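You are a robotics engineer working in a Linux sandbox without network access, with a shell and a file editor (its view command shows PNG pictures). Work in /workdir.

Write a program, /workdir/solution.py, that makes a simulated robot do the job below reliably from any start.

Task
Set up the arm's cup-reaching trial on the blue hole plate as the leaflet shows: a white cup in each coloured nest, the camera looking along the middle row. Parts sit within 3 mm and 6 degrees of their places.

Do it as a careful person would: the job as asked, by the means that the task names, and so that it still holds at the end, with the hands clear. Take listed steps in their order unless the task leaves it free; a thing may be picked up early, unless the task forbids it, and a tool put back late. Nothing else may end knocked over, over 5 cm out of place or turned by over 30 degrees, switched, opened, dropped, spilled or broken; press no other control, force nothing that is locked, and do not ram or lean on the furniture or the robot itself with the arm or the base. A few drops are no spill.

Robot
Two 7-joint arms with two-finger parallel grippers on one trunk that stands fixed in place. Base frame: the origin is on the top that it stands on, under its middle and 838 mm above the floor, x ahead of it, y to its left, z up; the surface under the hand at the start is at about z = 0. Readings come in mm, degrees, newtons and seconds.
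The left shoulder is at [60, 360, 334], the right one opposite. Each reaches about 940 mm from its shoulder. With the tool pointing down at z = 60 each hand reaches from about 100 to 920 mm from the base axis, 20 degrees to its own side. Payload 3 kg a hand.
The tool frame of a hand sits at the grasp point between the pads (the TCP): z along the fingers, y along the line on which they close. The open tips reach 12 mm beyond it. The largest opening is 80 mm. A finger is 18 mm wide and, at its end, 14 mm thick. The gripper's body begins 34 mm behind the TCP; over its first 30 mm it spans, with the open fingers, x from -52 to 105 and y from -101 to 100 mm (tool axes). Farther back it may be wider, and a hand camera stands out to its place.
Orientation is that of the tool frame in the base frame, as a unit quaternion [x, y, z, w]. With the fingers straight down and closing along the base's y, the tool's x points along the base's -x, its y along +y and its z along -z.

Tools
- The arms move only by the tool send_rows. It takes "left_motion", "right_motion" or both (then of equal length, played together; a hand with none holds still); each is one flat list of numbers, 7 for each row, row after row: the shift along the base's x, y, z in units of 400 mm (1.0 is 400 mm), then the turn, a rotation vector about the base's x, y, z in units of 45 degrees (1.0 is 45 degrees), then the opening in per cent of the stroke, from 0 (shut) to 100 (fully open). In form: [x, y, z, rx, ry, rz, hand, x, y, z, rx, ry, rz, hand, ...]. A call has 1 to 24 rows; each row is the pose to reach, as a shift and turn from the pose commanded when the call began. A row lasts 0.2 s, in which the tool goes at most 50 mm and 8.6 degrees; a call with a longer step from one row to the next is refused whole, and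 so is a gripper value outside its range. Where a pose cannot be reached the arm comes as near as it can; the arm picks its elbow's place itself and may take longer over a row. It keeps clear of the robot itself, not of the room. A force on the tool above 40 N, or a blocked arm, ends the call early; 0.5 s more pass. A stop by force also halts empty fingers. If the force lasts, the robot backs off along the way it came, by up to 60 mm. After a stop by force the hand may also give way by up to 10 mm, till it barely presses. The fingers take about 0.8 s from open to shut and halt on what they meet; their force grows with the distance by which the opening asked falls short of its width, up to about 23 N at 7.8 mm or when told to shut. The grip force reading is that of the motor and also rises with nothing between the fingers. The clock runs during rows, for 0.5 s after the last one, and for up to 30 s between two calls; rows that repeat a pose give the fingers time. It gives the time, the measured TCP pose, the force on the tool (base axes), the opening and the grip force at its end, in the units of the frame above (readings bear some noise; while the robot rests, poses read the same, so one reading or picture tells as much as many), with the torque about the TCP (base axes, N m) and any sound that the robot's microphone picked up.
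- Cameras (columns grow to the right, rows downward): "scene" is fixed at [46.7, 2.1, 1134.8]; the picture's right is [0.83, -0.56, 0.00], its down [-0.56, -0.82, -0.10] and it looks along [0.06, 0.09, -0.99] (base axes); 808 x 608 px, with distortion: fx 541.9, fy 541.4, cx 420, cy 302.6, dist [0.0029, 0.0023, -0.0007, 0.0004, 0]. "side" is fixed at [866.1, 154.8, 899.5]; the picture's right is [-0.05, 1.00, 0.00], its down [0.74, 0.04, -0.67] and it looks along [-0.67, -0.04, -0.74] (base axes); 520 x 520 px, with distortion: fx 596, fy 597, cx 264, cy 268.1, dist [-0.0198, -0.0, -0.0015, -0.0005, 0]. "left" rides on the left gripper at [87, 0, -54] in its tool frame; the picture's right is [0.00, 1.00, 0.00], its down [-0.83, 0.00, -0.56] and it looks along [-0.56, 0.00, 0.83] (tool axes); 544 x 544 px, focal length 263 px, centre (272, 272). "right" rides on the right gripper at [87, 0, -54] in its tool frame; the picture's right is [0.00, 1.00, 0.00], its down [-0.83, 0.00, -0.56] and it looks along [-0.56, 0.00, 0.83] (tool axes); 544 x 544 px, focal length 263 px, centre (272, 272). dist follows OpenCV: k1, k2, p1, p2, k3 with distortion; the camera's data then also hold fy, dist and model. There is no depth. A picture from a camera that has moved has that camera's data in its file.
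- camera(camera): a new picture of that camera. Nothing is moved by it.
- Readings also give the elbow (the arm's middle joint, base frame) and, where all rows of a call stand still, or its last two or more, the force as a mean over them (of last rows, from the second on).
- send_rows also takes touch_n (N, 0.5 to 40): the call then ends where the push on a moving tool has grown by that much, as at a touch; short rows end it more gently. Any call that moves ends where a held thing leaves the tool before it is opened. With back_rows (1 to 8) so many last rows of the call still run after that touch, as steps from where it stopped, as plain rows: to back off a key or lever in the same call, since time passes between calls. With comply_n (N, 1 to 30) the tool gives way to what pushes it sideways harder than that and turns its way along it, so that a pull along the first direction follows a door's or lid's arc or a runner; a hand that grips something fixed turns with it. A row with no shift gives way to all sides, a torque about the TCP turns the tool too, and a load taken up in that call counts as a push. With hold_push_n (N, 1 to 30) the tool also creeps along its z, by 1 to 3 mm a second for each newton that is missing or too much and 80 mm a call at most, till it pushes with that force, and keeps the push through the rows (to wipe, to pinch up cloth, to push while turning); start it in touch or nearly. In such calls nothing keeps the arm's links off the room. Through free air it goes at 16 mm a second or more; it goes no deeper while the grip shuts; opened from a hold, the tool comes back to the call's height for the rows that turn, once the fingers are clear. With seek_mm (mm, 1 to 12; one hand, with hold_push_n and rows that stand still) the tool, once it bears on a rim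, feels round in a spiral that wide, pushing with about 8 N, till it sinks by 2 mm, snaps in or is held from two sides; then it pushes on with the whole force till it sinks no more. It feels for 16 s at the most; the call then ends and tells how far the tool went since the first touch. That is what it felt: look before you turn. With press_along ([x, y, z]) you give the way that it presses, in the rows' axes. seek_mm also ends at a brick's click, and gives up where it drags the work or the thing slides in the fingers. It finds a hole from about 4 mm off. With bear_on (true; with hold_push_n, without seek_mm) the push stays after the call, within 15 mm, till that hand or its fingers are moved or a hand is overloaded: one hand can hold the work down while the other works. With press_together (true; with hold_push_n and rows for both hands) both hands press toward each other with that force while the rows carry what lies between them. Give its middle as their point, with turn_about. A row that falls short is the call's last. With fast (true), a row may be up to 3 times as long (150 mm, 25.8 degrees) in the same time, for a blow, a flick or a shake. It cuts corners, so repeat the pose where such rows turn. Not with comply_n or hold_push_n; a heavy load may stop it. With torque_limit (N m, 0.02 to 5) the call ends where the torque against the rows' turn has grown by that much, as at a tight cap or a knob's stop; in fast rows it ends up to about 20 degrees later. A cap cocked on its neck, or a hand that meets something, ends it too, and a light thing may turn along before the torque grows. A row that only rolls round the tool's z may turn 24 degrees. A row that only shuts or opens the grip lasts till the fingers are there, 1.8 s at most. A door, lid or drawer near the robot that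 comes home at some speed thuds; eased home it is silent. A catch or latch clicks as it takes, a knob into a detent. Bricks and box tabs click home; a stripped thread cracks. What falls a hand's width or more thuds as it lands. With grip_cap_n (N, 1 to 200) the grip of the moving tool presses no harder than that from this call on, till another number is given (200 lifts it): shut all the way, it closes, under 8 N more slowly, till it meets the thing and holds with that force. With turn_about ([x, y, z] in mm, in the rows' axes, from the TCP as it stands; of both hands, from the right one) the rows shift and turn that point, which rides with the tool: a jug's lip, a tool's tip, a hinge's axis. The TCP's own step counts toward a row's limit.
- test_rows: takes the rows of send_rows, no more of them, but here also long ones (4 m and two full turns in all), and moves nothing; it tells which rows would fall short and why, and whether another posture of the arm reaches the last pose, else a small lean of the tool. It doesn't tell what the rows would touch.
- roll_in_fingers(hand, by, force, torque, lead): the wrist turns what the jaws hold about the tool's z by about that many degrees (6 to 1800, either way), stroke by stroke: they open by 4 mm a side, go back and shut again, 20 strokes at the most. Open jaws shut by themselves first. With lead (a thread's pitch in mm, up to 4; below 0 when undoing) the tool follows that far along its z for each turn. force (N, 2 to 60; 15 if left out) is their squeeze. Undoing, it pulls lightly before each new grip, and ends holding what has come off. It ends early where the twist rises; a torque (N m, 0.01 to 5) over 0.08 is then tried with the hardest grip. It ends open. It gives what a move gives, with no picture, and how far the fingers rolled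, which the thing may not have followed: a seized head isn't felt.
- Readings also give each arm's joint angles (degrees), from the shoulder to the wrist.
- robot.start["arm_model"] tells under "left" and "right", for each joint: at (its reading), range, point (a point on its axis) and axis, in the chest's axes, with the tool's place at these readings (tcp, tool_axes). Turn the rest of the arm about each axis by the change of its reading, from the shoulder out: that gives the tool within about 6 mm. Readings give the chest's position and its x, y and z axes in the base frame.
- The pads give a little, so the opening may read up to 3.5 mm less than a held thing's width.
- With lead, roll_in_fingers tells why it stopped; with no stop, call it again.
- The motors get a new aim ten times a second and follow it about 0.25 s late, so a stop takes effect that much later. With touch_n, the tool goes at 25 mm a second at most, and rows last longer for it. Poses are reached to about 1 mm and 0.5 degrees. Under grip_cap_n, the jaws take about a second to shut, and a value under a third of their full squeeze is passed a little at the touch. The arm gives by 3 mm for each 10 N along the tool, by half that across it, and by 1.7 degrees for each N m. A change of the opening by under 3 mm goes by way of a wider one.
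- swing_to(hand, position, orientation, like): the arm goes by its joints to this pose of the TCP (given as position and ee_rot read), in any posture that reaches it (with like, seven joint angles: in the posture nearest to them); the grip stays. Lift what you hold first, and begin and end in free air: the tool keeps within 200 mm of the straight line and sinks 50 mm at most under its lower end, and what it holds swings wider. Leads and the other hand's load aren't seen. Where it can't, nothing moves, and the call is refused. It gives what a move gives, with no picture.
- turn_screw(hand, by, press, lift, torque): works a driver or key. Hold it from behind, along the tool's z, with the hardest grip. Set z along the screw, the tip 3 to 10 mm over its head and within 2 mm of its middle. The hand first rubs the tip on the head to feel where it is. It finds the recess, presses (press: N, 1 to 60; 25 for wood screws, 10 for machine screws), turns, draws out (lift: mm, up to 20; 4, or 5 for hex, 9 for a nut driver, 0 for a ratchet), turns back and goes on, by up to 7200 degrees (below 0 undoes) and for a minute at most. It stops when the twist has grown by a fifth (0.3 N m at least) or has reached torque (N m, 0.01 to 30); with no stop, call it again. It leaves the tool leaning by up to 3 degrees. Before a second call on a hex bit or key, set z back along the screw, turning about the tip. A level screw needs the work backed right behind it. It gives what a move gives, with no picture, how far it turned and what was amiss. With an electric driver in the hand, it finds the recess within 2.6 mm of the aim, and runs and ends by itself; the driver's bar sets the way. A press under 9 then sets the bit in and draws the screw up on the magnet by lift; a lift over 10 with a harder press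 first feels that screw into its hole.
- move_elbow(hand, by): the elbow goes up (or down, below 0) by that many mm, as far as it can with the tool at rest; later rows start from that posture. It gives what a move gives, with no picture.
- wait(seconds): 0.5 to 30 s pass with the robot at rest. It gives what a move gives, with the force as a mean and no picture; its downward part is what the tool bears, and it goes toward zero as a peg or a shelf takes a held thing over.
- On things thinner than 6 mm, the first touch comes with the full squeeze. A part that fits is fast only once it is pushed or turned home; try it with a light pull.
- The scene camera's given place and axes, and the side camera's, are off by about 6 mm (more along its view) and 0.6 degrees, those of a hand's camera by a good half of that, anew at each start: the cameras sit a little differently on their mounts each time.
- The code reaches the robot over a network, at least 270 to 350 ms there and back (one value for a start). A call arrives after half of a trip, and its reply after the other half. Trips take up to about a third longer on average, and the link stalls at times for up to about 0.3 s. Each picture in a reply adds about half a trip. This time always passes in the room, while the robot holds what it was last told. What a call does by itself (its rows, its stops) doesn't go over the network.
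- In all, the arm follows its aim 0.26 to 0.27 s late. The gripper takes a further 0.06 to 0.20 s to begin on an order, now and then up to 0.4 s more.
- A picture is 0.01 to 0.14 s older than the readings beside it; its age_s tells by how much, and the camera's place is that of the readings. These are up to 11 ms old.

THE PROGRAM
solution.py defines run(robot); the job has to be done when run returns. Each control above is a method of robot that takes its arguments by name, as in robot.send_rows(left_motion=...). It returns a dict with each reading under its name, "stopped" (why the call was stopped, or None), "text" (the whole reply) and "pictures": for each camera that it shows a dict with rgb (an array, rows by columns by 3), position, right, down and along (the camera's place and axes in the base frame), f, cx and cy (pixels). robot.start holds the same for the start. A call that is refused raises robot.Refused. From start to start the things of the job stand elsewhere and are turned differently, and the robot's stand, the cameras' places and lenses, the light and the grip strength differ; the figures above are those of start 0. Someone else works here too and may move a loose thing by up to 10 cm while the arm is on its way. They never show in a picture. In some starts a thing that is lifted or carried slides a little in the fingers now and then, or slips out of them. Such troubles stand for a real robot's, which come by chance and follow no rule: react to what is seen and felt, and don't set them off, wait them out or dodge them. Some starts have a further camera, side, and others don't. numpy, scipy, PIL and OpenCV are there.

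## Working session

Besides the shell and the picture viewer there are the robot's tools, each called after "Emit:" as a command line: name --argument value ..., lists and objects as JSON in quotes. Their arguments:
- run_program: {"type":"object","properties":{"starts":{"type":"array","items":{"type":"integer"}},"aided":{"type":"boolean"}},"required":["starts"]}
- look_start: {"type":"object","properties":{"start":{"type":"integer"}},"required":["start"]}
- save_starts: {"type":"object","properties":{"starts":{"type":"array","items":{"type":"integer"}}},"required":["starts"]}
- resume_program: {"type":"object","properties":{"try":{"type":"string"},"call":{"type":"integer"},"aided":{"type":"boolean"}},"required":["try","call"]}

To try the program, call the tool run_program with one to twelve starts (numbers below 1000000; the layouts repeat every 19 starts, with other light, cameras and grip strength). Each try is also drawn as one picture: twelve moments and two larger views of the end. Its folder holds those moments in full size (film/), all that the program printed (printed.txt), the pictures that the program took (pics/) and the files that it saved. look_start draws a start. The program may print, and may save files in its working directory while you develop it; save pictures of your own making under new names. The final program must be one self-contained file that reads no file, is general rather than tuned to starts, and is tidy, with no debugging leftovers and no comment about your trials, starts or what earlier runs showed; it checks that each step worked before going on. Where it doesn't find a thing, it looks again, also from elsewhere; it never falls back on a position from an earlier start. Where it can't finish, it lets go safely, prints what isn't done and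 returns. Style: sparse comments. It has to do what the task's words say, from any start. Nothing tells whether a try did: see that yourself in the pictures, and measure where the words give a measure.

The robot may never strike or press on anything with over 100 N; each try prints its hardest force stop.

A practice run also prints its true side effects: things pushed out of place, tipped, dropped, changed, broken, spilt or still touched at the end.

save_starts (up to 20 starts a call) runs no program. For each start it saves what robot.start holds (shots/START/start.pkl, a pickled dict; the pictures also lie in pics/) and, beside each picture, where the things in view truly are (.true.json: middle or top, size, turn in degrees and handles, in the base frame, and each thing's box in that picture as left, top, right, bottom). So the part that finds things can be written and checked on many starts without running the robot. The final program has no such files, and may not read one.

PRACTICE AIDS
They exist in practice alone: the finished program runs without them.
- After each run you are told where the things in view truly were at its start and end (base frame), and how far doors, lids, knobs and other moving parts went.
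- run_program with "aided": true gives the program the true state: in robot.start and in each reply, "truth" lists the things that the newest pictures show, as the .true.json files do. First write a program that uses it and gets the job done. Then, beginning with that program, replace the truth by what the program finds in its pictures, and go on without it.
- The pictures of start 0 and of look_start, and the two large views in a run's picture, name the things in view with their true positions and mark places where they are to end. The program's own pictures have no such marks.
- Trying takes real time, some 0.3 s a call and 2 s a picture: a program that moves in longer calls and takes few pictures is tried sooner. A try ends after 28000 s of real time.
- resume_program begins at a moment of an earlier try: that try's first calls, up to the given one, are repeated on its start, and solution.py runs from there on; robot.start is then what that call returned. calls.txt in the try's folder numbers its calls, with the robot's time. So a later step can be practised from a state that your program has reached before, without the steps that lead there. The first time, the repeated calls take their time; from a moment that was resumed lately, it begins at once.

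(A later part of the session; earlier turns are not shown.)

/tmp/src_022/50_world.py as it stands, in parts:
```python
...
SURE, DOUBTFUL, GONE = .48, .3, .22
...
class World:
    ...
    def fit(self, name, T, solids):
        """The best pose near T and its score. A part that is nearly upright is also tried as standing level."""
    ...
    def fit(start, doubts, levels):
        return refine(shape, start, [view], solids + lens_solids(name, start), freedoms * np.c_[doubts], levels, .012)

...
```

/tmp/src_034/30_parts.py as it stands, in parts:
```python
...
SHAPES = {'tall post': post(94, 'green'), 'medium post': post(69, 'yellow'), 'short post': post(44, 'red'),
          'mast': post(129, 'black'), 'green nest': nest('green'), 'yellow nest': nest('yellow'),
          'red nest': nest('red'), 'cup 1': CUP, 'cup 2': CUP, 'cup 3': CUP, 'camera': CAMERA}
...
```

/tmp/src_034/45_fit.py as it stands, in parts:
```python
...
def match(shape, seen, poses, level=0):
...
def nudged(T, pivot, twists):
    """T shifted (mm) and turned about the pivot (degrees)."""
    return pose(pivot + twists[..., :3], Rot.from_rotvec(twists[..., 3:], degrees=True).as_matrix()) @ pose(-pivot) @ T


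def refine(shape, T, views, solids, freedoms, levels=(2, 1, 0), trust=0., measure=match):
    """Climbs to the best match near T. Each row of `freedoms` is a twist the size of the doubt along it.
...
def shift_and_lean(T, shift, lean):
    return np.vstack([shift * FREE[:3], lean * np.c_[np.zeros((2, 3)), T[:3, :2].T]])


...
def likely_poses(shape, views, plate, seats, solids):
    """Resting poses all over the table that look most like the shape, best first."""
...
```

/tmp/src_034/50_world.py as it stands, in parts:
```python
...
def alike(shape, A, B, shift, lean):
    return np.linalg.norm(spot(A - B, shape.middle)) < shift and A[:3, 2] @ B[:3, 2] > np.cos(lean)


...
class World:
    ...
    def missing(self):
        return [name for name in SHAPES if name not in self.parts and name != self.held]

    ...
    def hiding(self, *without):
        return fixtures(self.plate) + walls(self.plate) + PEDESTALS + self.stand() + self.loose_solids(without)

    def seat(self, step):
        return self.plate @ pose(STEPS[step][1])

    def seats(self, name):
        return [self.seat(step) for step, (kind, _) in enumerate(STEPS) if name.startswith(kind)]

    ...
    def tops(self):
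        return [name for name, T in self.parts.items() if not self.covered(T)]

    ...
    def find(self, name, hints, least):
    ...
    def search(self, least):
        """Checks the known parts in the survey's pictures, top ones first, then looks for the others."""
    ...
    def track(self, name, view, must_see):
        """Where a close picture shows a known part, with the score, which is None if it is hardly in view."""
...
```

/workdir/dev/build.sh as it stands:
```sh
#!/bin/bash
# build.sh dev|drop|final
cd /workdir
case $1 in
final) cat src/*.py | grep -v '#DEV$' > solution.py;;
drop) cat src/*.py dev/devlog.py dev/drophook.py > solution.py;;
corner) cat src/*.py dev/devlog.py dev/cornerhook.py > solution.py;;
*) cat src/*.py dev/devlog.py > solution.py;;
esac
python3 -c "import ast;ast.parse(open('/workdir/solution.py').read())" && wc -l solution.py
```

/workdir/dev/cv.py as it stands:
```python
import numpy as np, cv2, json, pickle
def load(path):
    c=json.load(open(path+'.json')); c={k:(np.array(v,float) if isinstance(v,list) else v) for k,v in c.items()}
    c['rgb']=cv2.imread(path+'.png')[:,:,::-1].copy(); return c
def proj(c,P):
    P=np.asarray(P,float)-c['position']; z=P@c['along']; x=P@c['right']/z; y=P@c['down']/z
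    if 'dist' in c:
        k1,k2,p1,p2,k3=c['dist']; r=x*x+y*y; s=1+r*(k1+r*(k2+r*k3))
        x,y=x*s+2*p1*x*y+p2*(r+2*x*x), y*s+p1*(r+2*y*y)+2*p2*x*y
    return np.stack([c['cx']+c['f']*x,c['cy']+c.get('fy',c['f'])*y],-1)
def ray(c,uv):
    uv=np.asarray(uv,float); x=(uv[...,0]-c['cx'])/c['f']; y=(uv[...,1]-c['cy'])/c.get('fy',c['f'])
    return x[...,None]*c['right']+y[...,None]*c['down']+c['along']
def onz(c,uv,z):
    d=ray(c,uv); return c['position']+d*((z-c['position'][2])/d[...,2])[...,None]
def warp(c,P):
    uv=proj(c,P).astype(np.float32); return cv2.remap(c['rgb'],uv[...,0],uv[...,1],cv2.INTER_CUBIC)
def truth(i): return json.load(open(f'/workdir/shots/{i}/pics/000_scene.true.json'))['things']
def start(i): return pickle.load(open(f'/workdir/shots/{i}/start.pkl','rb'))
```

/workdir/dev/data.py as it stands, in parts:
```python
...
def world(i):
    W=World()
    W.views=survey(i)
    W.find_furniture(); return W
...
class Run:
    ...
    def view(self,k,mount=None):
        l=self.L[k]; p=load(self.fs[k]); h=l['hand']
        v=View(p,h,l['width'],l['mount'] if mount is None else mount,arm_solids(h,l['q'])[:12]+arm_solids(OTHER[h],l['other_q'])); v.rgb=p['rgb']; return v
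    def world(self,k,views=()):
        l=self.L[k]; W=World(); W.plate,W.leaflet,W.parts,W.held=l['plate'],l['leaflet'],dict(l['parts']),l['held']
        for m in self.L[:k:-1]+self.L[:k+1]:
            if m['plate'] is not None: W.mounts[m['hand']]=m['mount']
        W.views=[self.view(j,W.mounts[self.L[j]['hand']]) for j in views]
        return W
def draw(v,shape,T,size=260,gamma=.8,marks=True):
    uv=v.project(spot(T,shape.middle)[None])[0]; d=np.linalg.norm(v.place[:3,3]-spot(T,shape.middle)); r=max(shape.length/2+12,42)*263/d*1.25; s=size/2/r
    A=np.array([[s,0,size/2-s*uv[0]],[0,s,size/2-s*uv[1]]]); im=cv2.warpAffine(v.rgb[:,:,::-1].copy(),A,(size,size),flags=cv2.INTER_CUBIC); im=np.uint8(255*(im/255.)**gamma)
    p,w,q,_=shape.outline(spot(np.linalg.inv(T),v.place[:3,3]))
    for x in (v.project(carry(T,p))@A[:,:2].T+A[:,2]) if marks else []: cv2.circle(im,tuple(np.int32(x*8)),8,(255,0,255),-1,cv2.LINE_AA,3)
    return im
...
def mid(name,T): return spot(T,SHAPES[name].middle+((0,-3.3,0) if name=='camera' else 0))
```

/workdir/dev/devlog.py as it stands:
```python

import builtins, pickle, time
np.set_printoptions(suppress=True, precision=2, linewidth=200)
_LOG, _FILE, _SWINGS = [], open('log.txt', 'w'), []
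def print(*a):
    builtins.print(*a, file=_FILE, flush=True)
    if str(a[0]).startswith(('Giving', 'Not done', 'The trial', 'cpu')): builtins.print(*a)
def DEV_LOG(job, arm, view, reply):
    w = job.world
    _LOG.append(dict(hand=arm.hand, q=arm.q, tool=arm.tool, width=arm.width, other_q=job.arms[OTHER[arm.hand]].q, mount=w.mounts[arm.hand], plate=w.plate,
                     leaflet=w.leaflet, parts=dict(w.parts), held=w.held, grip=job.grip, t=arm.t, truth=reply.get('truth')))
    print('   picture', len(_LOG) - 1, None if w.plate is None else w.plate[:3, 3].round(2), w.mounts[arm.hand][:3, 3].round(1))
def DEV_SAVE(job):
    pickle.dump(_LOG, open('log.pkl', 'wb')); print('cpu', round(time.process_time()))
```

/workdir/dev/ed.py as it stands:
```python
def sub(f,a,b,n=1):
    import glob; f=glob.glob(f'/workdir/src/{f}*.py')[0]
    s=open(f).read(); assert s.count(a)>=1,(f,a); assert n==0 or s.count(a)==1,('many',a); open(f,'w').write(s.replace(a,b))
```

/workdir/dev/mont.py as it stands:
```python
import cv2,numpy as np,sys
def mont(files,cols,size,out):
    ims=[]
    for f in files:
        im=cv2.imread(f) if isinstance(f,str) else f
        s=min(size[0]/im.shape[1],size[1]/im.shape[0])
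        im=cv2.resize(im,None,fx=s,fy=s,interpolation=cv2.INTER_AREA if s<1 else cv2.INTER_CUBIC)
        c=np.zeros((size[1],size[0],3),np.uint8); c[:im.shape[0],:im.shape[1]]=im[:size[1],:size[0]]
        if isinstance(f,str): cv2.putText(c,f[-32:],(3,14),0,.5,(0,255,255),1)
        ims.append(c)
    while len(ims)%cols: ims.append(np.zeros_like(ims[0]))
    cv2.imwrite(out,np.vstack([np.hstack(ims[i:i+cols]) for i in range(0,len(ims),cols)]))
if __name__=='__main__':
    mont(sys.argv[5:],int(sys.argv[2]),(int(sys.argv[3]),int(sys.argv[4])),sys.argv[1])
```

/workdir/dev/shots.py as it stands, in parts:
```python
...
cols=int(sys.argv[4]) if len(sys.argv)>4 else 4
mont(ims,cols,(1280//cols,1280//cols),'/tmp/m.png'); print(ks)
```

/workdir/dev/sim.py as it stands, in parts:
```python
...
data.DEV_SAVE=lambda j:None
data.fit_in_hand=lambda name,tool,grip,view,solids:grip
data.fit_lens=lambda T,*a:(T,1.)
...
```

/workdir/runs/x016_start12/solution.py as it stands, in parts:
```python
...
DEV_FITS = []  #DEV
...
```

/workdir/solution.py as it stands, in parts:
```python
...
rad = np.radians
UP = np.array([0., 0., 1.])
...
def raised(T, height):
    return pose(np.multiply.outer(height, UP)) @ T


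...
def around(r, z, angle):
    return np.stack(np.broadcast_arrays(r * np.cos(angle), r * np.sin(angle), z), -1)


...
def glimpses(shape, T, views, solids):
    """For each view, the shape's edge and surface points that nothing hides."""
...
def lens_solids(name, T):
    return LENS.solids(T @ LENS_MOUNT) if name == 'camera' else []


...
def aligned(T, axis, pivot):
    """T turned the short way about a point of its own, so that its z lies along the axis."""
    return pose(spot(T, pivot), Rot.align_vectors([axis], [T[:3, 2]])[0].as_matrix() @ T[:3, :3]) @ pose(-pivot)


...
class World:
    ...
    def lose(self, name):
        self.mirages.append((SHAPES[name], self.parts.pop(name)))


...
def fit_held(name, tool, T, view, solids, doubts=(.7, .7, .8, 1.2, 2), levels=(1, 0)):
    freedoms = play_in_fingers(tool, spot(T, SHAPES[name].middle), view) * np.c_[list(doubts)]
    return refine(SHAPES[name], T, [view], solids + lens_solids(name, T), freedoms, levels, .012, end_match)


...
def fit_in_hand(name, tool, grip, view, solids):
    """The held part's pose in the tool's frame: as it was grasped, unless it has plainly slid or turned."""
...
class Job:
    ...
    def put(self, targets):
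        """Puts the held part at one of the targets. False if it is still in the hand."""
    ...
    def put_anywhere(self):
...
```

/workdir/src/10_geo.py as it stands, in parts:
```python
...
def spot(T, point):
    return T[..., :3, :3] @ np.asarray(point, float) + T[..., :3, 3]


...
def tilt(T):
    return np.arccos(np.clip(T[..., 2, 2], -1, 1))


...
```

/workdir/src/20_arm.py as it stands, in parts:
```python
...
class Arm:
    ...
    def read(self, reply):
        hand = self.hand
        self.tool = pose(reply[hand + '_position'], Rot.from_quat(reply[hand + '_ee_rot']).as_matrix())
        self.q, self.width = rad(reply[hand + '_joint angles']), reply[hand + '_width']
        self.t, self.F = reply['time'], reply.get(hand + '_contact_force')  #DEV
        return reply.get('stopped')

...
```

```bash
cd /workdir; python3 - <<'EOF'
import glob,re,collections,numpy as np
S=collections.defaultdict(list); K=collections.defaultdict(list); A=collections.defaultdict(list)
for f in sorted(glob.glob('runs/0[23]*/log.txt')):
    if f<'runs/024': continue
    name=None; L=open(f).read().split('\n'); first=False
    for i,l in enumerate(L):
        if l.startswith('MOVE'): name=re.match(r'MOVE (.*?) (left|right)',l).group(1); name=name.split()[-1] if 'nest' in name else name.rstrip(' 123'); first=True
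        m=re.match(r'\s+in hand (\S+) (\S+) ',l)
        if m:
            try: S[name].append((max(float(m.group(1)),float(m.group(2))),f[5:-8]))
            except ValueError: pass
        m=re.match(r'\s+track .*? (-?\d\.\d+) \[.*<--',l)
        if m and first: K[name].append((float(m.group(1)),f[5:-8])); first=False
        m=re.match(r'again (.*?) (-?\d\.\d+) \[(.*?)\] \[(.*)\]',l)
        if m:
            d=np.array(m.group(3).split(),float)
            if np.linalg.norm(d)>3 and float(m.group(2))>.3: print(f[5:-8],l)
for D in (S,K):
    for n,v in D.items(): v.sort(); print(n,len(v),'median',v[len(v)//2][0],v[:5])
    print()
EOF
ls -d runs/*/pics | wc -l; df -h /workdir | tail -1
```

```text
024_start142 again tall post 0.47 [ 5.5 -2.5 -0.3] [-2. -0. -0.]
024_start142 again tall post 0.52 [-5.7 -5.3 -0.3] [1. 0. 4.]
024_start142 again red nest 0.64 [ 2.  -7.7 -0.1] [-0.  1.  0.]
024_start144 again medium post 0.46 [-8.3  1.1  0.9] [ 1. -0. -1.]
024_start145 again tall post 0.44 [ 6.8 -0.5 -0.5] [  1.  -1. -28.]
024_start145 again mast 0.67 [-1.5 -2.8 -1.2] [-0. -0. -0.]
026_start198 again red nest 0.64 [-2.9  3.1  0.4] [ 1. -1.  1.]
026_start204 again red nest 0.65 [ 3.4 -6.5 -0.1] [2. 4. 3.]
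028_start231 again yellow nest 0.56 [ 4.5 -2.1 -0.4] [-11.   4.  -8.]
028_start231 again yellow nest 0.62 [-0.6  4.6 -0. ] [ 7. -2.  5.]
028_start243 again cup 1 0.63 [2.7 1.8 0. ] [-0.  0.  0.]
029_start250 again medium post 0.45 [ 3.4  3.8 -0.2] [ 2. -2.  2.]
029_start250 again medium post 0.46 [ 2.5  3.1 -0.4] [-1.  0.  3.]
029_start250 again medium post 0.45 [ 4.5 12.8  0.4] [ 0.  0. -4.]
029_start250 again medium post 0.49 [ 9.9 -3.4 -0.5] [ 1. -1. 28.]
029_start250 again camera 0.5 [-3.4  1.4 -1.2] [ 3. -1.  4.]
029_start250 again camera 0.6 [-3.4 -0.   0.9] [7. 1. 3.]
029_start251 again short post 0.43 [ 5.6  1.7 -0.2] [ 2.  1. 14.]
029_start251 again short post 0.44 [-4.5 -4.2 -0.1] [1. 0. 4.]
029_start251 again red nest 0.67 [-5.3  0.2  0.3] [ 5. -0.  3.]
029_start252 again cup 2 0.61 [ 0.9 -0.8 -3. ] [-18.   0.   0.]
029_start254 again cup 2 0.57 [-18.3  17.3   0.7] [ 1. -3. -7.]
029_start254 again cup 2 0.58 [-2.8  9.2 -0.6] [ 4.  1. -0.]
029_start260 again camera 0.62 [ 3.6  3.7 -0.5] [-1. -3.  6.]
029_start265 again red nest 0.67 [-10.3  -5.1   0.7] [4. 8. 6.]
029_start265 again red nest 0.7 [ 6.3  5.4 -0.2] [-27. -22. -19.]
030_start267 again camera 0.59 [-7.4  1.8  0. ] [ 1. -0.  5.]
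034_start1004 again camera 0.66 [ 3.8 -0.2 -0.4] [-5. -6.  5.]
034_start1011 again short post 0.4 [ 1.  -6.1 -0.3] [-0.  0. -3.]
034_start1011 again short post 0.39 [ 3.2 -1.5 -0.4] [-1. -1. 18.]
036_start301 again camera 0.65 [-5.7 10.7  0.9] [-9. 51. 17.]
036_start320 again cup 1 0.68 [ 5.7 13.7 -0. ] [-0. -0. -0.]
036_start320 again yellow nest 0.51 [28.9 13.9  0. ] [ 27. -21.   1.]
036_start320 again cup 1 0.68 [2.  4.1 0. ] [-0. -0. -0.]
036_start339 again camera 0.57 [-5.3  6.1 -0. ] [ 0. -1. 16.]
036_start358 again camera 0.66 [ 9.2 13.   0.8] [-8. 49. 17.]
tall post 66 median 0.58 [(0.31, '025_start139'), (0.33, '024_start145'), (0.37, '024_start142'), (0.38, '024_start145'), (0.39, '025_start162')]
nest 154 median 0.6 [(0.18, '036_start320'), (0.43, '024_start145'), (0.44, '028_start247'), (0.44, '029_start251'), (0.45, '034_start1011')]
medium post 52 median 0.59 [(0.3, '024_start144'), (0.38, '024_start144'), (0.46, '027_start208'), (0.46, '030_start284'), (0.48, '025_start159')]
short post 54 median 0.57 [(0.37, '024_start142'), (0.4, '024_start142'), (0.4, '024_start142'), (0.4, '024_start145'), (0.42, '029_start260')]
mast 51 median 0.69 [(0.34, '024_start145'), (0.43, '025_start163'), (0.44, '036_start320'), (0.46, '025_start162'), (0.47, '024_start145')]
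camera 90 median 0.48 [(0.25, '029_start254'), (0.27, '029_start254'), (0.28, '029_start254'), (0.29, '029_start254'), (0.31, '029_start254')]
cup 135 median 0.47 [(0.32, '025_start165'), (0.34, '028_start244'), (0.35, '025_start159'), (0.36, '027_start222'), (0.37, '024_start145')]

tall post 67 median 0.62 [(0.43, '026_start198'), (0.43, '036_start358'), (0.47, '025_start163'), (0.47, '026_start206'), (0.47, '028_start247')]
medium post 57 median 0.6 [(0.29, '026_start205'), (0.31, '028_start243'), (0.33, '029_start254'), (0.35, '027_start221'), (0.36, '025_start159')]
nest 175 median 0.62 [(-0.01, '034_start1004'), (0.0, '028_start231'), (0.0, '028_start241'), (0.0, '036_start358'), (0.42, '036_start320')]
short post 57 median 0.57 [(0.01, '029_start251'), (0.3, '027_start209'), (0.43, '029_start254'), (0.43, '029_start260'), (0.46, '024_start142')]
mast 53 median 0.71 [(0.56, '036_start320'), (0.65, '028_start243'), (0.65, '036_start320'), (0.66, '026_start204'), (0.66, '027_start225')]
camera 93 median 0.57 [(-0.01, '028_start238'), (0.02, '030_start267'), (0.35, '029_start254'), (0.4, '030_start284'), (0.45, '025_start161')]
cup 144 median 0.6 [(0.04, '025_start163'), (0.43, '029_start254'), (0.47, '030_start267'), (0.5, '029_start251'), (0.5, '029_start254')]

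7
/dev/vda        252G  2.1G   80G   3% /
```

```bash
cd /workdir/dev; export OMP_NUM_THREADS=1 OPENBLAS_NUM_THREADS=1; cat > z3.py <<'EOF'
from data import *
R=Run('036_start320')
for k in range(18,43):
    print(k,[(t['centre'],t.get('tilt')) for t in (R.L[k]['truth'] or []) if 'yellow' in str(t)],end='; ')
W=R.world(30,range(22,31)); n='yellow nest'; T=W.parts[n]; S=W.hiding(n)
F,s=refine(SHAPES[n],T,W.views,S,shift_and_lean(T,4,8)); print('\n',mid(n,F),np.degrees(tilt(F)),s)
F,s=W.fit(n,T,S); print(mid(n,F),np.degrees(tilt(F)),s)
W.parts.pop(n); W.find(n,[],.3); G=W.parts[n]
print('close',W.track(n,R.view(40),True)[1]); W.parts[n]=F; print(W.track(n,R.view(40),True)[1])
row=[draw(R.view(k),SHAPES[n],F,300) for k in (22,23,25,26,40)]
T=R.L[61]['parts'][n]
row2=[draw(R.view(k),SHAPES[n],T,300) for k in (43,44,47,48,49)]
cv2.imwrite('/tmp/m.png',np.vstack([np.hstack(row),np.hstack(row2)]))
EOF
python3 z3.py
```

```text
18 [([409.0, 174.0, 14.0], 34)]; 19 [([409.0, 174.0, 14.0], 34)]; 20 [([409.0, 174.0, 14.0], 34)]; 21 [([409.0, 174.0, 14.0], 34)]; 22 [([435.0, 190.0, 14.0], 33)]; 23 [([435.0, 190.0, 14.0], 33)]; 24 [([435.0, 190.0, 14.0], 33)]; 25 [([435.0, 190.0, 14.0], 33)]; 26 [([435.0, 190.0, 14.0], 33)]; 27 [([435.0, 190.0, 14.0], 33)]; 28 [([435.0, 190.0, 14.0], 33)]; 29 [([435.0, 190.0, 14.0], 33)]; 30 [([435.0, 190.0, 14.0], 33)]; 31 [([435.0, 190.0, 14.0], 33)]; 32 [([435.0, 190.0, 14.0], 33)]; 33 [([435.0, 190.0, 14.0], 33)]; 34 [([435.0, 190.0, 14.0], 33)]; 35 [([435.0, 190.0, 14.0], 33)]; 36 [([435.0, 190.0, 14.0], 33)]; 37 [([435.0, 190.0, 14.0], 33)]; 38 [([435.0, 190.0, 14.0], 33)]; 39 [([435.0, 190.0, 14.0], 33)]; 40 [([435.0, 190.0, 14.0], 33)]; 41 [([365.0, 15.0, 134.0], 34)]; 42 [([364.0, 4.0, 81.0], 43)]; 
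 [436.15 189.54  10.46] 7.465733088971988 0.47345860271225604
[436.87 187.79  14.5 ] 0.0 0.5124705547805208
found yellow nest 0.64 [433.6 191.2  14.5] 36.0
close 0.5845973834548541
0.414221946813982
```

View /tmp/m.png

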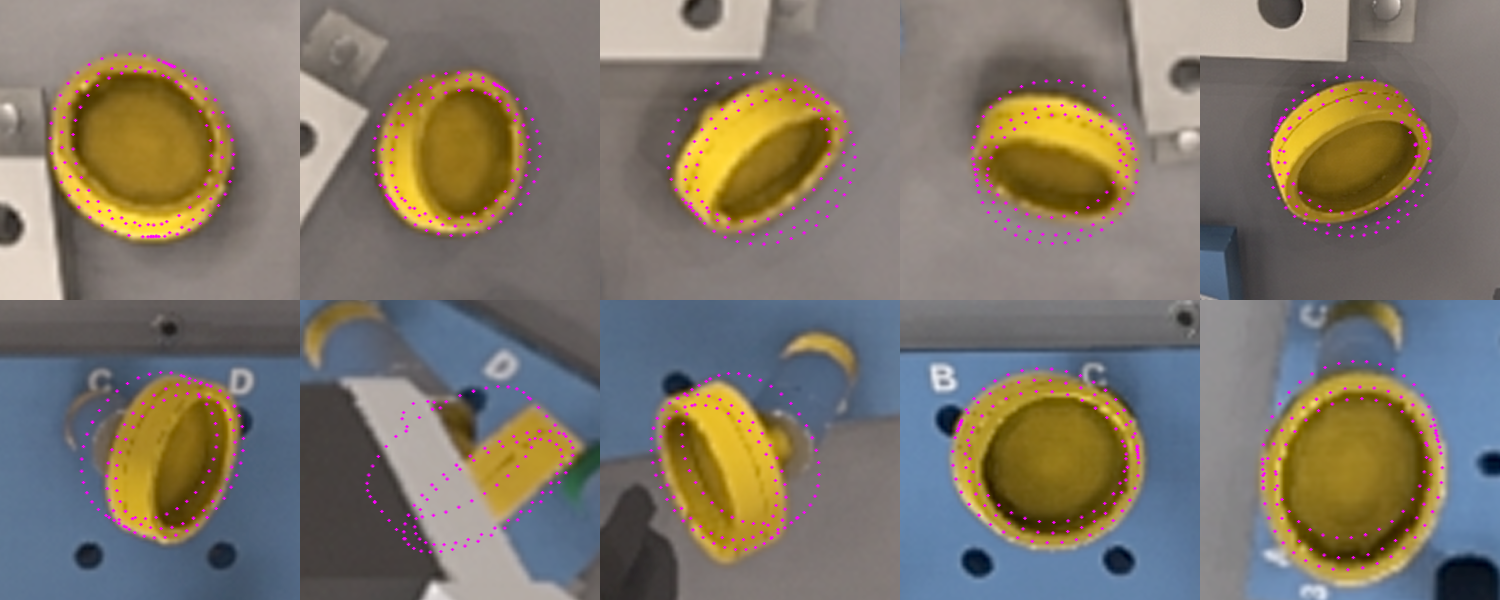

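```bash
cd /workdir; grep -H -B1 -A7 "lowered" runs/0[123]*/log.txt | python3 -c "
import sys,re
B=sys.stdin.read().split('\n--\n')
for b in B:
    m=re.search(r'runs/(\S+)/log.txt:\s+lowered \[(.*)\]',b); v=[float(x) for x in m.group(2).split()]
    if abs(v[2])>2.6 and 'seek' in b: print(m.group(1),v,[l.split('log.txt-')[1].strip()[:60] for l in b.split('\n') if '<--' in l or 'not where' in l])
"; grep -c seek_ runs/0[23]*/log.txt | awk -F: '{s+=$2} END{print s}'; grep -B12 -A8 "another posture" runs/036_start339/log.txt | cut -c1-150; grep -c "another posture" runs/0[23]*/log.txt | grep -v ":0"
```

```text
015_start0 [4.1, 1.5, 14.4] []
015_start0 [1.2, 2.5, 9.0] ['track short post 0.13 [12.3 -8.2  0. ] <--']
015_start0 [-3.2, 2.3, 11.5] []
015_start0 [-1.1, -1.1, 7.1] []
016_start1 [-2.7, -3.4, 23.4] ['track medium post 0.36 [-0.4  0.1  0. ] <--']
017_start15 [0.7, 0.4, 13.1] ['track mast 0.63 [-2.1  1.3  0. ] <--']
026_start206 [-1.2, 0.1, 15.0] []
026_start206 [0.5, 0.6, 14.9] []
036_start320 [-0.1, -6.0, 7.9] ['track yellow nest 0.19 [ 0.4 -3.   0. ] <--', 'not where expected: yellow nest']
17
MOVE camera right 5.8 to [310. 120. 119.] 24 hold [ 0.  0. 22.] 70.0 open 59.6
  453s right swing  at [ 375.6 -369.7  143.9] off [ 0.1 -0.   0.2] 0.1 w 79.6 F [0.1, 0.1, 0.2] 
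  455s right swing  at [ 322.7 -360.8  112.7] off [-0.3  0.3 -0.2] 0.1 w 79.6 F [-0.4, 0.4, -0.3] 
  457s right swing  at [ 329.4 -394.3  177.9] off [-0.2 -0.1 -0.2] 0.3 w 79.6 F [0.5, 1.0, 0.8] 
  460s right swing  at [ 395.3 -362.3   86.7] off [-0.2 -0.3 -0.2] 0.2 w 79.6 F [0.3, -0.2, -0.7] 
  461s right rows  at [ 395.2 -362.3   86.6] off [-0.3 -0.3 -0.3] 0.2 w 59.5 F [-0.4, 1.0, 0.0] 
   picture 46 [309.62  10.08   0.  ] [-2.1  4.6 -2.2]
   track camera 0.55 [-0.1  0.   0. ] <--
  466s right rows touch at [ 368.9 -370.7   22.1] off [-0.1 -1.5 -0.3] 0.2 w 59.5 F [-0.8, 0.6, 0.3] 
  468s right rows grip_ at [ 368.9 -370.7   22.4] off [-0.1 -1.5 -0. ] 0.2 w 44.5 F [0.6, 0.3, 0.1] 
  470s right rows  at [ 369.2 -369.    83.1] off [0.2 0.2 0.7] 0.2 w 44.5 F [-0.5, 0.8, -1.1] 
  474s right swing  at [450.1 -87.  307.6] off [-0.3  0.1  0.3] 0.5 w 44.5 F [0.4, 0.0, -0.1] 
the right arm took another posture
  478s right swing  at [309.6 120.2 201.3] off [0.1 0.1 0.3] 0.3 w 44.5 F [0.1, -0.7, -0.5] 
   picture 47 [309.62  10.08   0.  ] [-2.1  4.6 -2.2]
   in hand 0.35 0.35 [0. 0. 0.] [0. 0. 0.]
  482s right rows touch at [309.2 119.8 158.5] off [-0.3 -0.3 -0.5] 0.3 w 44.5 F [0.2, 0.4, -0.2] 
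  484s right rows hold_ press at [309.7 119.5 141.5] off [  0.2  -0.6 -17.5] 0.1 w 44.5 F [-0.5, -1.6, 6.7] 
   lowered [ 0.2 -0.6  0.5]
  486s right rows grip_ at [309.7 119.4 141.5] off [ 0.  -0.1  0. ] 0.0 w 79.4 F [0.2, 0.5, 0.3] 
  488s right rows  at [375.2 133.8 162.1] off [ 1.4 -0.  -3.5] 0.1 w 79.4 F [-0.5, -0.2, -0.3] 
runs/022_start120/log.txt:1
runs/025_start159/log.txt:1
runs/026_start207/log.txt:1
runs/029_start250/log.txt:2
runs/036_start339/log.txt:1
```

```bash
cd /workdir/dev; export OMP_NUM_THREADS=1 OPENBLAS_NUM_THREADS=1; rm -rf /tmp/src_036; cp -r ../src /tmp/src_036; cat > e2.py <<'EOF'
from ed import sub
sub('50','''        solids, best = self.hiding(), (None, least)
        guesses = likely_poses(SHAPES[name], self.views, self.plate, self.seats(name), solids)
        for k, T in enumerate(itertools.chain(hints, itertools.islice(guesses, 14))):
            if k > 2 and best[1] > SURE:
                break
            best = max(best, self.fit(name, T, solids), key=lambda fit: fit[1])
        if best[0] is not None:
''','''        """Tries the hints and the likely resting poses; a weak best fit is also tried leaning further each way."""
        shape, solids, best = SHAPES[name], self.hiding(), (None, 0.)
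        guesses = likely_poses(shape, self.views, self.plate, self.seats(name), solids)
        for k, T in enumerate(itertools.chain(hints, itertools.islice(guesses, 14))):
            if k > 2 and best[1] > SURE:
                break
            best = max(best, self.fit(name, T, solids), key=lambda fit: fit[1])
        for axis, lean in itertools.product((3, 4), (25, -25)):
            if GONE < best[1] < SURE + .05:
                leaning = nudged(best[0], spot(best[0], shape.middle), shift_and_lean(best[0], 0, lean)[axis])
                T, score = self.fit(name, leaning, solids)
                best = (T, score) if score > best[1] + .05 else best
        if best[1] > least:
''')
sub('50',"        wanted = {name: [] for name in self.missing()}\n","        wanted = {name: self.hints.pop(name, []) for name in self.missing()}\n")
sub('50','''                turned = name == 'camera' and T[:3, 1] @ known[:3, 1] < np.cos(rad(4))
                if score < (.4 if SHAPES[name].paint in mistakable else DOUBTFUL):
                    wanted[name] = [self.parts.pop(name)]
                elif turned or not alike(SHAPES[name], known, T, 3, rad(6)):
                    self.parts[name] = T
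''','''                turned = name == 'camera' and T[:3, 1] @ known[:3, 1] < np.cos(rad(4))
                if score < (.4 if SHAPES[name].paint in mistakable else DOUBTFUL):
                    wanted[name] = [self.parts.pop(name)]
                elif not alike(SHAPES[name], known, T, 8, rad(10)):
                    wanted[name] = [self.parts.pop(name), T]
                elif turned or not alike(SHAPES[name], known, T, 3, rad(6)):
                    self.parts[name] = T
''')
sub('50',"if k > 2 and best[1] > SURE:","if k > len(hints) + 2 and best[1] > SURE:")
sub('50','''                self.find(name, hints, bar)
''','''                self.find(name, hints, bar)
        self.hints = {name: wanted[name] for name in self.missing()}
''')
sub('50',"self.parts, self.views, self.sightings = {}, [], []","self.parts, self.hints, self.views, self.sightings = {}, {}, [], []")
EOF
python3 e2.py; cat > z4.py <<'EOF'
from data import *
R=Run('036_start320')
t=time.time(); W=R.world(30,range(22,31)); W.search(.3); print(time.time()-t)
for a in (43,52,61,70):
    W=R.world(51,range(a,a+9)); W.mirages.append((SHAPES['yellow nest'],W.seat(5))); t=time.time(); W.search(.3); print(W.missing(),W.tops(),time.time()-t)
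EOF
python3 z4.py | grep -v "again \(c\|r\|g\|ma\|t\|s\)"
```

```text
again yellow nest 0.51 [28.9 13.8  0. ] [ 27. -21.   0.]
again medium post 0.53 [ 0.1 -0.1  0. ] [ 0. -0.  0.]
found mast 0.61 [398.9 306.4  12.6] 91.0
found cup 1 0.7 [386.5 348.9  25. ] 0.0
found yellow nest 0.64 [433.6 191.2  14.5] 36.0
7.032220840454102
again medium post 0.17 [-0.   0.2  0. ] [ 0. -0. -0.]
found yellow nest 0.45 [363.4   3.9  81.5] 42.0
[] ['green nest', 'cup 1', 'cup 2', 'cup 3', 'camera', 'tall post', 'mast', 'red nest', 'yellow nest'] 14.399862289428711
again medium post 0.26 [-0.3  0.6 -0. ] [ 0. -0. -0.]
found yellow nest 0.43 [363.6   3.9  81.4] 43.0
[] ['green nest', 'cup 1', 'cup 2', 'cup 3', 'camera', 'tall post', 'mast', 'red nest', 'yellow nest'] 13.012491703033447
again medium post 0.17 [-0.1  0.6  0. ] [-0.  0. -0.]
found yellow nest 0.45 [363.9   3.7  81. ] 43.0
[] ['green nest', 'cup 1', 'cup 2', 'cup 3', 'camera', 'tall post', 'mast', 'red nest', 'yellow nest'] 11.750953674316406
again medium post 0.19 [ 0.2  0.  -0. ] [-0. -0.  0.]
found yellow nest 0.43 [363.3   4.1  81.4] 43.0
[] ['green nest', 'cup 1', 'cup 2', 'cup 3', 'camera', 'tall post', 'mast', 'red nest', 'yellow nest'] 12.27016806602478
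```

```bash
cd /workdir/dev; export OMP_NUM_THREADS=1 OPENBLAS_NUM_THREADS=1; cat > e3.py <<'EOF'
from ed import sub
sub('50','''    """The held part's pose in the tool's frame: as it was grasped, unless it has plainly slid or turned."""''','''    """The held part's pose in the tool's frame, as grasped unless it has plainly slid or turned, and its score."""''')
sub('50','''    seen_at, score = fit_held(name, tool, T, view, solids)
    bar, seen = max(1.55 * score, DOUBTFUL), glimpses(shape, T, [view], solids + lens_solids(name, T))
    DEV_FITS[:] = score, 0  #DEV
''','''    seen_at, best = fit_held(name, tool, T, view, solids)
    bar, seen = max(1.55 * best, DOUBTFUL), glimpses(shape, T, [view], solids + lens_solids(name, T))
    DEV_FITS[:] = best, 0  #DEV
''')
sub('50',"seen_at, bar, grip = slid, score + .06, np","seen_at, best, bar, grip = slid, score, score + .06, np")
sub('50','''            return grip @ np.linalg.inv(seen_at) @ turned
    return grip''','''            grip = grip @ np.linalg.inv(seen_at) @ turned
    return grip, best''')
sub('70','''def first(options):''','''class Askew(Trouble):
    """The picture does not show the held part in any pose that it should have."""


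def first(options):''')
sub('70',"self.failures, self.moved, self.cleared, self.camera_views = [], [], [], []","self.failures, self.moved, self.cleared, self.doubted, self.camera_views = [], [], [], [], []")
sub('70',"self.grip = fit_in_hand(","self.grip, score = fit_in_hand(")
sub('70','''        return targets[k] if tilt(targets[k])''','''        if score < GONE and world.held not in self.doubted:
            self.doubted.append(world.held)
            raise Askew(f'the {world.held} does not sit in the fingers as expected')
        return targets[k] if tilt(targets[k])''')
sub('70','''        name = self.world.held
        if not self.put(self.targets):
            self.put_anywhere()
''','''        name = self.world.held
        try:
            if not self.put(self.targets):
                self.put_anywhere()
        except Askew:
            if self.put(self.source[1][None]):
                self.world.lose(name)
            raise
''')
EOF
python3 e3.py; sed -i 's/solids:grip$/solids:(grip,1.)/' sim.py; cat > falsehook.py <<'EOF'

# practice only: corrupt the program's beliefs
_RNG, _survey, _hover, _once = np.random.default_rng(), Job.survey, Job.hover, []
def survey(self):
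    _survey(self)
    for name, T in self.world.parts.items():
        if name.endswith('nest') and rad(25) < tilt(T) < rad(40) and name not in self.moved:
            self.world.parts[name] = aligned(T, UP, SHAPES[name].middle); print('FALSE upright', name)
def hover(self, targets):
    target = _hover(self, targets); name = self.world.held
    if target is not None and tilt(target) < .1 and name not in _once and name not in self.doubted:
        _once.append(name)
        if _RNG.random() < .45:
            d = _RNG.uniform(10, 22 if 'post' in name or name == 'mast' else 14); print('FALSE slide', name, round(d))
            self.grip = np.linalg.inv(self.arm.tool) @ raised(self.arm.tool @ self.grip, d)
    return target
Job.survey, Job.hover = survey, hover
EOF
sed -i 's|^corner) .*|&\nfalse) cat src/*.py dev/devlog.py dev/falsehook.py > solution.py;;|' build.sh; ./build.sh false
python3 - <<'EOF'
import pickle,numpy as np
for i in range(19):
    P=pickle.load(open(f'w{i}.pkl','rb'))[2]; print(i,{n:round(float(np.degrees(np.arccos(T[2,2].clip(-1,1))))) for n,T in P.items() if T[2,2]<.99})
EOF
cat > z5.py <<'EOF'
"""moved-part test: believe each part 12..40 mm off, run search, compare with the plain search"""
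from data import *
import data,builtins
data.print=lambda *a:None
for i in map(int,sys.argv[1:]):
    W=world(i); t=time.time(); W.search(.3); t=time.time()-t; ref=dict(W.parts); old=pickle.load(open(f'w{i}.pkl','rb'))[2]; rng=np.random.default_rng(i); bad=[]
    def wrong(P,ref): return [(n,None if n not in P else (round(float(np.linalg.norm(mid(n,P[n])-mid(n,ref[n])))),round(float(np.degrees(np.arccos(np.clip(P[n][:3,2]@ref[n][:3,2],-1,1))))))) for n in ref if n not in P or not any(SHAPES[m] is SHAPES[n] and alike(SHAPES[n],P[n],ref[m],5,rad(9)) for m in ref)]
    for rep in range(4):
        W.parts=dict(ref)
        for n in rng.permutation(list(ref))[:5]: W.parts[n]=nudged(ref[n],mid(n,ref[n]),np.r_[around(rng.uniform(8,40),0,rng.uniform(0,7)),0,0,rng.normal(0,40)])
        W.search(.3); bad+=wrong(W.parts,ref)
    print(i,round(t),wrong(ref,old),bad,flush=True)
EOF
(nohup python3 z5.py $(seq 0 18) > /tmp/z5_new.txt 2>&1 &); (SRC=/tmp/src_036 nohup python3 z5.py $(seq 0 18) > /tmp/z5_old.txt 2>&1 &)
```

```text
1959 solution.py
0 {'yellow nest': 37, 'medium post': 90}
1 {}
2 {'yellow nest': 36}
3 {'green nest': 35, 'yellow nest': 32}
4 {'tall post': 90, 'green nest': 34, 'red nest': 34}
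5 {'red nest': 34}
6 {}
7 {'green nest': 35, 'camera': 77}
8 {'green nest': 35, 'red nest': 36, 'camera': 92}
9 {'yellow nest': 34, 'camera': 62}
10 {'tall post': 90, 'red nest': 34, 'short post': 92}
11 {'yellow nest': 34, 'camera': 92}
12 {'green nest': 36}
13 {'tall post': 90, 'red nest': 35}
14 {}
15 {'yellow nest': 35, 'camera': 92}
16 {'tall post': 91, 'yellow nest': 33, 'camera': 92}
17 {'green nest': 35, 'camera': 91}
18 {'yellow nest': 33, 'red nest': 35}
```

Emit:
run_program --starts '[312,308,322]' --aided true

```text
start 312: the program ran to its end; ended at 926 s after 417 calls; force stops 0; side effects: none; picture: runs/037_start312/film.png
truly, at the start (base frame, mm): short post middle [347.0, -251.0, 22.0], turned 157.0 degrees; red cup nest middle [347.0, 198.0, 14.0], turned -72.0 degrees; white trial cup middle [476.0, 279.0, 25.0], turned 102.0 degrees; medium post middle [162.0, 18.0, 35.0], turned 26.0 degrees; yellow cup nest middle [512.0, 369.0, 15.0], turned 67.0 degrees; white trial cup middle [430.0, 189.0, 25.0], turned -60.0 degrees; tall post middle [177.0, 78.0, 47.0], turned 6.0 degrees; green cup nest middle [210.0, -90.0, 14.0], turned -111.0 degrees; white trial cup middle [412.0, 364.0, 25.0], turned 116.0 degrees; camera mast middle [415.0, -215.0, 69.0], turned -90.0 degrees; white trial camera middle [453.0, 84.0, 21.0], turned 102.0 degrees; leaflet middle [618.0, -68.0, 133.0], turned -80.0 degrees; camera lead middle [802.0, 521.0, 19.0]; cell camera head middle [877.0, 431.0, 123.0], turned to 0.0 degrees (shut -90.0, open 90.0); cell camera lens middle [898.0, 406.0, 132.0], turned to -0.1 degrees (shut -15.0, open 60.0); ferrite bead middle [797.0, 539.0, -43.0], turned -90.0 degrees
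truly, at the end (base frame, mm): short post middle [255.0, -45.0, 26.0], turned 116.0 degrees; red cup nest middle [255.0, -45.0, 49.0], turned -177.0 degrees; white trial cup middle [366.0, 10.0, 104.0], turned 72.0 degrees; medium post middle [365.0, 10.0, 39.0], turned 102.0 degrees; yellow cup nest middle [365.0, 10.0, 74.0], turned 45.0 degrees; white trial cup middle [255.0, -45.0, 79.0], turned -61.0 degrees; tall post middle [365.0, -100.0, 51.0], turned 66.0 degrees; green cup nest middle [365.0, -100.0, 99.0], turned -162.0 degrees; white trial cup middle [365.0, -100.0, 129.0], turned 41.0 degrees; camera mast middle [310.0, 120.0, 69.0], turned -74.0 degrees; white trial camera middle [310.0, 118.0, 158.0], turned -1.0 degrees
truly, parts that move: cell camera head turns from -90 (shut) to 90 (open) degrees: 0 at the start, 0 to 0 on the way, 0 at the end; cell camera lens turns from -15 (shut) to 60 (open) degrees: -0.1 at the start, -0.1 to -0.1 on the way, -0.1 at the end; tester lid clamp turns from 0 (shut) to 90 (open) degrees: 90 at the start, 90 to 90 on the way, 90 at the end
The trial is set up.
cpu 146

start 308: the program ran to its end; ended at 918 s after 421 calls; force stops 0; side effects: none; picture: runs/037_start308/film.png
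truly, at the start (base frame, mm): short post middle [440.0, -54.0, 22.0], turned 106.0 degrees; red cup nest middle [208.0, -42.0, 14.0], turned -176.0 degrees; white trial cup middle [138.0, 56.0, 25.0], turned 86.0 degrees; medium post middle [426.0, -142.0, 35.0], turned 51.0 degrees; yellow cup nest middle [442.0, 91.0, 15.0], turned -104.0 degrees; white trial cup middle [137.0, 150.0, 25.0], turned 129.0 degrees; tall post middle [170.0, -145.0, 13.0], turned 2.0 degrees; green cup nest middle [366.0, 195.0, 14.0], turned 112.0 degrees; white trial cup middle [307.0, 359.0, 25.0], turned 53.0 degrees; camera mast middle [415.0, -215.0, 69.0], turned -90.0 degrees; white trial camera middle [494.0, 297.0, 39.0], turned 18.0 degrees; leaflet middle [588.0, 6.0, 133.0], turned -89.0 degrees; cell camera head middle [877.0, 431.0, 123.0], turned to 0.0 degrees (shut -90.0, open 90.0); cell camera lens middle [898.0, 406.0, 132.0], turned to -0.1 degrees (shut -15.0, open 60.0); camera lead middle [802.0, 521.0, 19.0]; cell camera middle [876.0, 452.0, 87.0], turned -90.0 degrees
truly, at the end (base frame, mm): short post middle [255.0, -45.0, 26.0], turned 127.0 degrees; red cup nest middle [255.0, -45.0, 49.0], turned -27.0 degrees; white trial cup middle [254.0, -45.0, 79.0], turned 101.0 degrees; medium post middle [365.0, 10.0, 39.0], turned -39.0 degrees; yellow cup nest middle [365.0, 9.0, 74.0], turned -87.0 degrees; white trial cup middle [365.0, 11.0, 104.0], turned 83.0 degrees; tall post middle [365.0, -100.0, 51.0], turned 147.0 degrees; green cup nest middle [365.0, -100.0, 99.0], turned -1.0 degrees; white trial cup middle [366.0, -100.0, 129.0], turned 23.0 degrees; camera mast middle [310.0, 120.0, 69.0], turned -74.0 degrees; white trial camera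 middle [309.0, 117.0, 158.0], turned -3.0 degrees
truly, parts that move: cell camera head turns from -90 (shut) to 90 (open) degrees: 0 at the start, 0 to 0 on the way, 0 at the end; cell camera lens turns from -15 (shut) to 60 (open) degrees: -0.1 at the start, -0.1 to -0.1 on the way, -0.1 at the end; tester lid clamp turns from 0 (shut) to 90 (open) degrees: 90 at the start, 90 to 90 on the way, 90 at the end; tester lid turns from 0 (shut) to 100 (open) degrees: -0 at the start, -0 to -0 on the way, -0 at the end; sprung pin bed slides from 0 (shut) to 1 (open) mm: -0 at the start, -0 to -0 on the way, -0 at the end
The trial is set up.
cpu 122

start 322: the program ran to its end; ended at 642 s after 309 calls; force stops 0; side effects: none; picture: runs/037_start322/film.png
truly, at the start (base frame, mm): short post middle [165.0, -211.0, 22.0], turned -98.0 degrees; red cup nest middle [412.0, 96.0, 14.0], turned -88.0 degrees; white trial cup middle [127.0, 202.0, 25.0], turned 77.0 degrees; medium post middle [100.0, 16.0, 35.0], turned 178.0 degrees; yellow cup nest middle [207.0, 185.0, 14.0], turned -90.0 degrees; white trial cup middle [177.0, 421.0, 25.0], turned -18.0 degrees; tall post middle [414.0, -114.0, 47.0], turned -66.0 degrees; green cup nest middle [429.0, 197.0, 15.0], turned 74.0 degrees; white trial cup middle [463.0, 445.0, 25.0], turned 72.0 degrees; camera mast middle [415.0, -165.0, 69.0], turned -90.0 degrees; white trial camera middle [299.0, 360.0, 39.0], turned -96.0 degrees; leaflet middle [616.0, -18.0, 133.0], turned -99.0 degrees
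truly, at the end (base frame, mm): short post middle [255.0, 5.0, 26.0], turned -111.0 degrees; red cup nest middle [255.0, 5.0, 49.0], turned -161.0 degrees; white trial cup middle [255.0, 5.0, 79.0], turned 17.0 degrees; medium post middle [365.0, 60.0, 39.0], turned -169.0 degrees; yellow cup nest middle [364.0, 60.0, 74.0], turned -19.0 degrees; white trial cup middle [364.0, -49.0, 129.0], turned -111.0 degrees; tall post middle [365.0, -50.0, 51.0], turned -111.0 degrees; green cup nest middle [365.0, -50.0, 99.0], turned 44.0 degrees; white trial cup middle [365.0, 60.0, 104.0], turned 72.0 degrees; camera mast middle [310.0, 170.0, 69.0], turned -179.0 degrees; white trial camera middle [310.0, 167.0, 158.0], turned -2.0 degrees
truly, parts that move: tester lid clamp turns from 0 (shut) to 90 (open) degrees: 90 at the start, 90 to 90 on the way, 90 at the end; tester lid turns from 0 (shut) to 100 (open) degrees: -0 at the start, -0 to -0 on the way, -0 at the end; cell camera head turns from -90 (shut) to 90 (open) degrees: 0 at the start, 0 to 0 on the way, 0 at the end; sprung pin bed slides from 0 (shut) to 1 (open) mm: -0 at the start, -0 to -0 on the way, -0 at the end; flash button slides from 0 (shut) to 4 (open) mm: -0 at the start, -0 to -0 on the way, -0 at the end
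The trial is set up.
cpu 84
```

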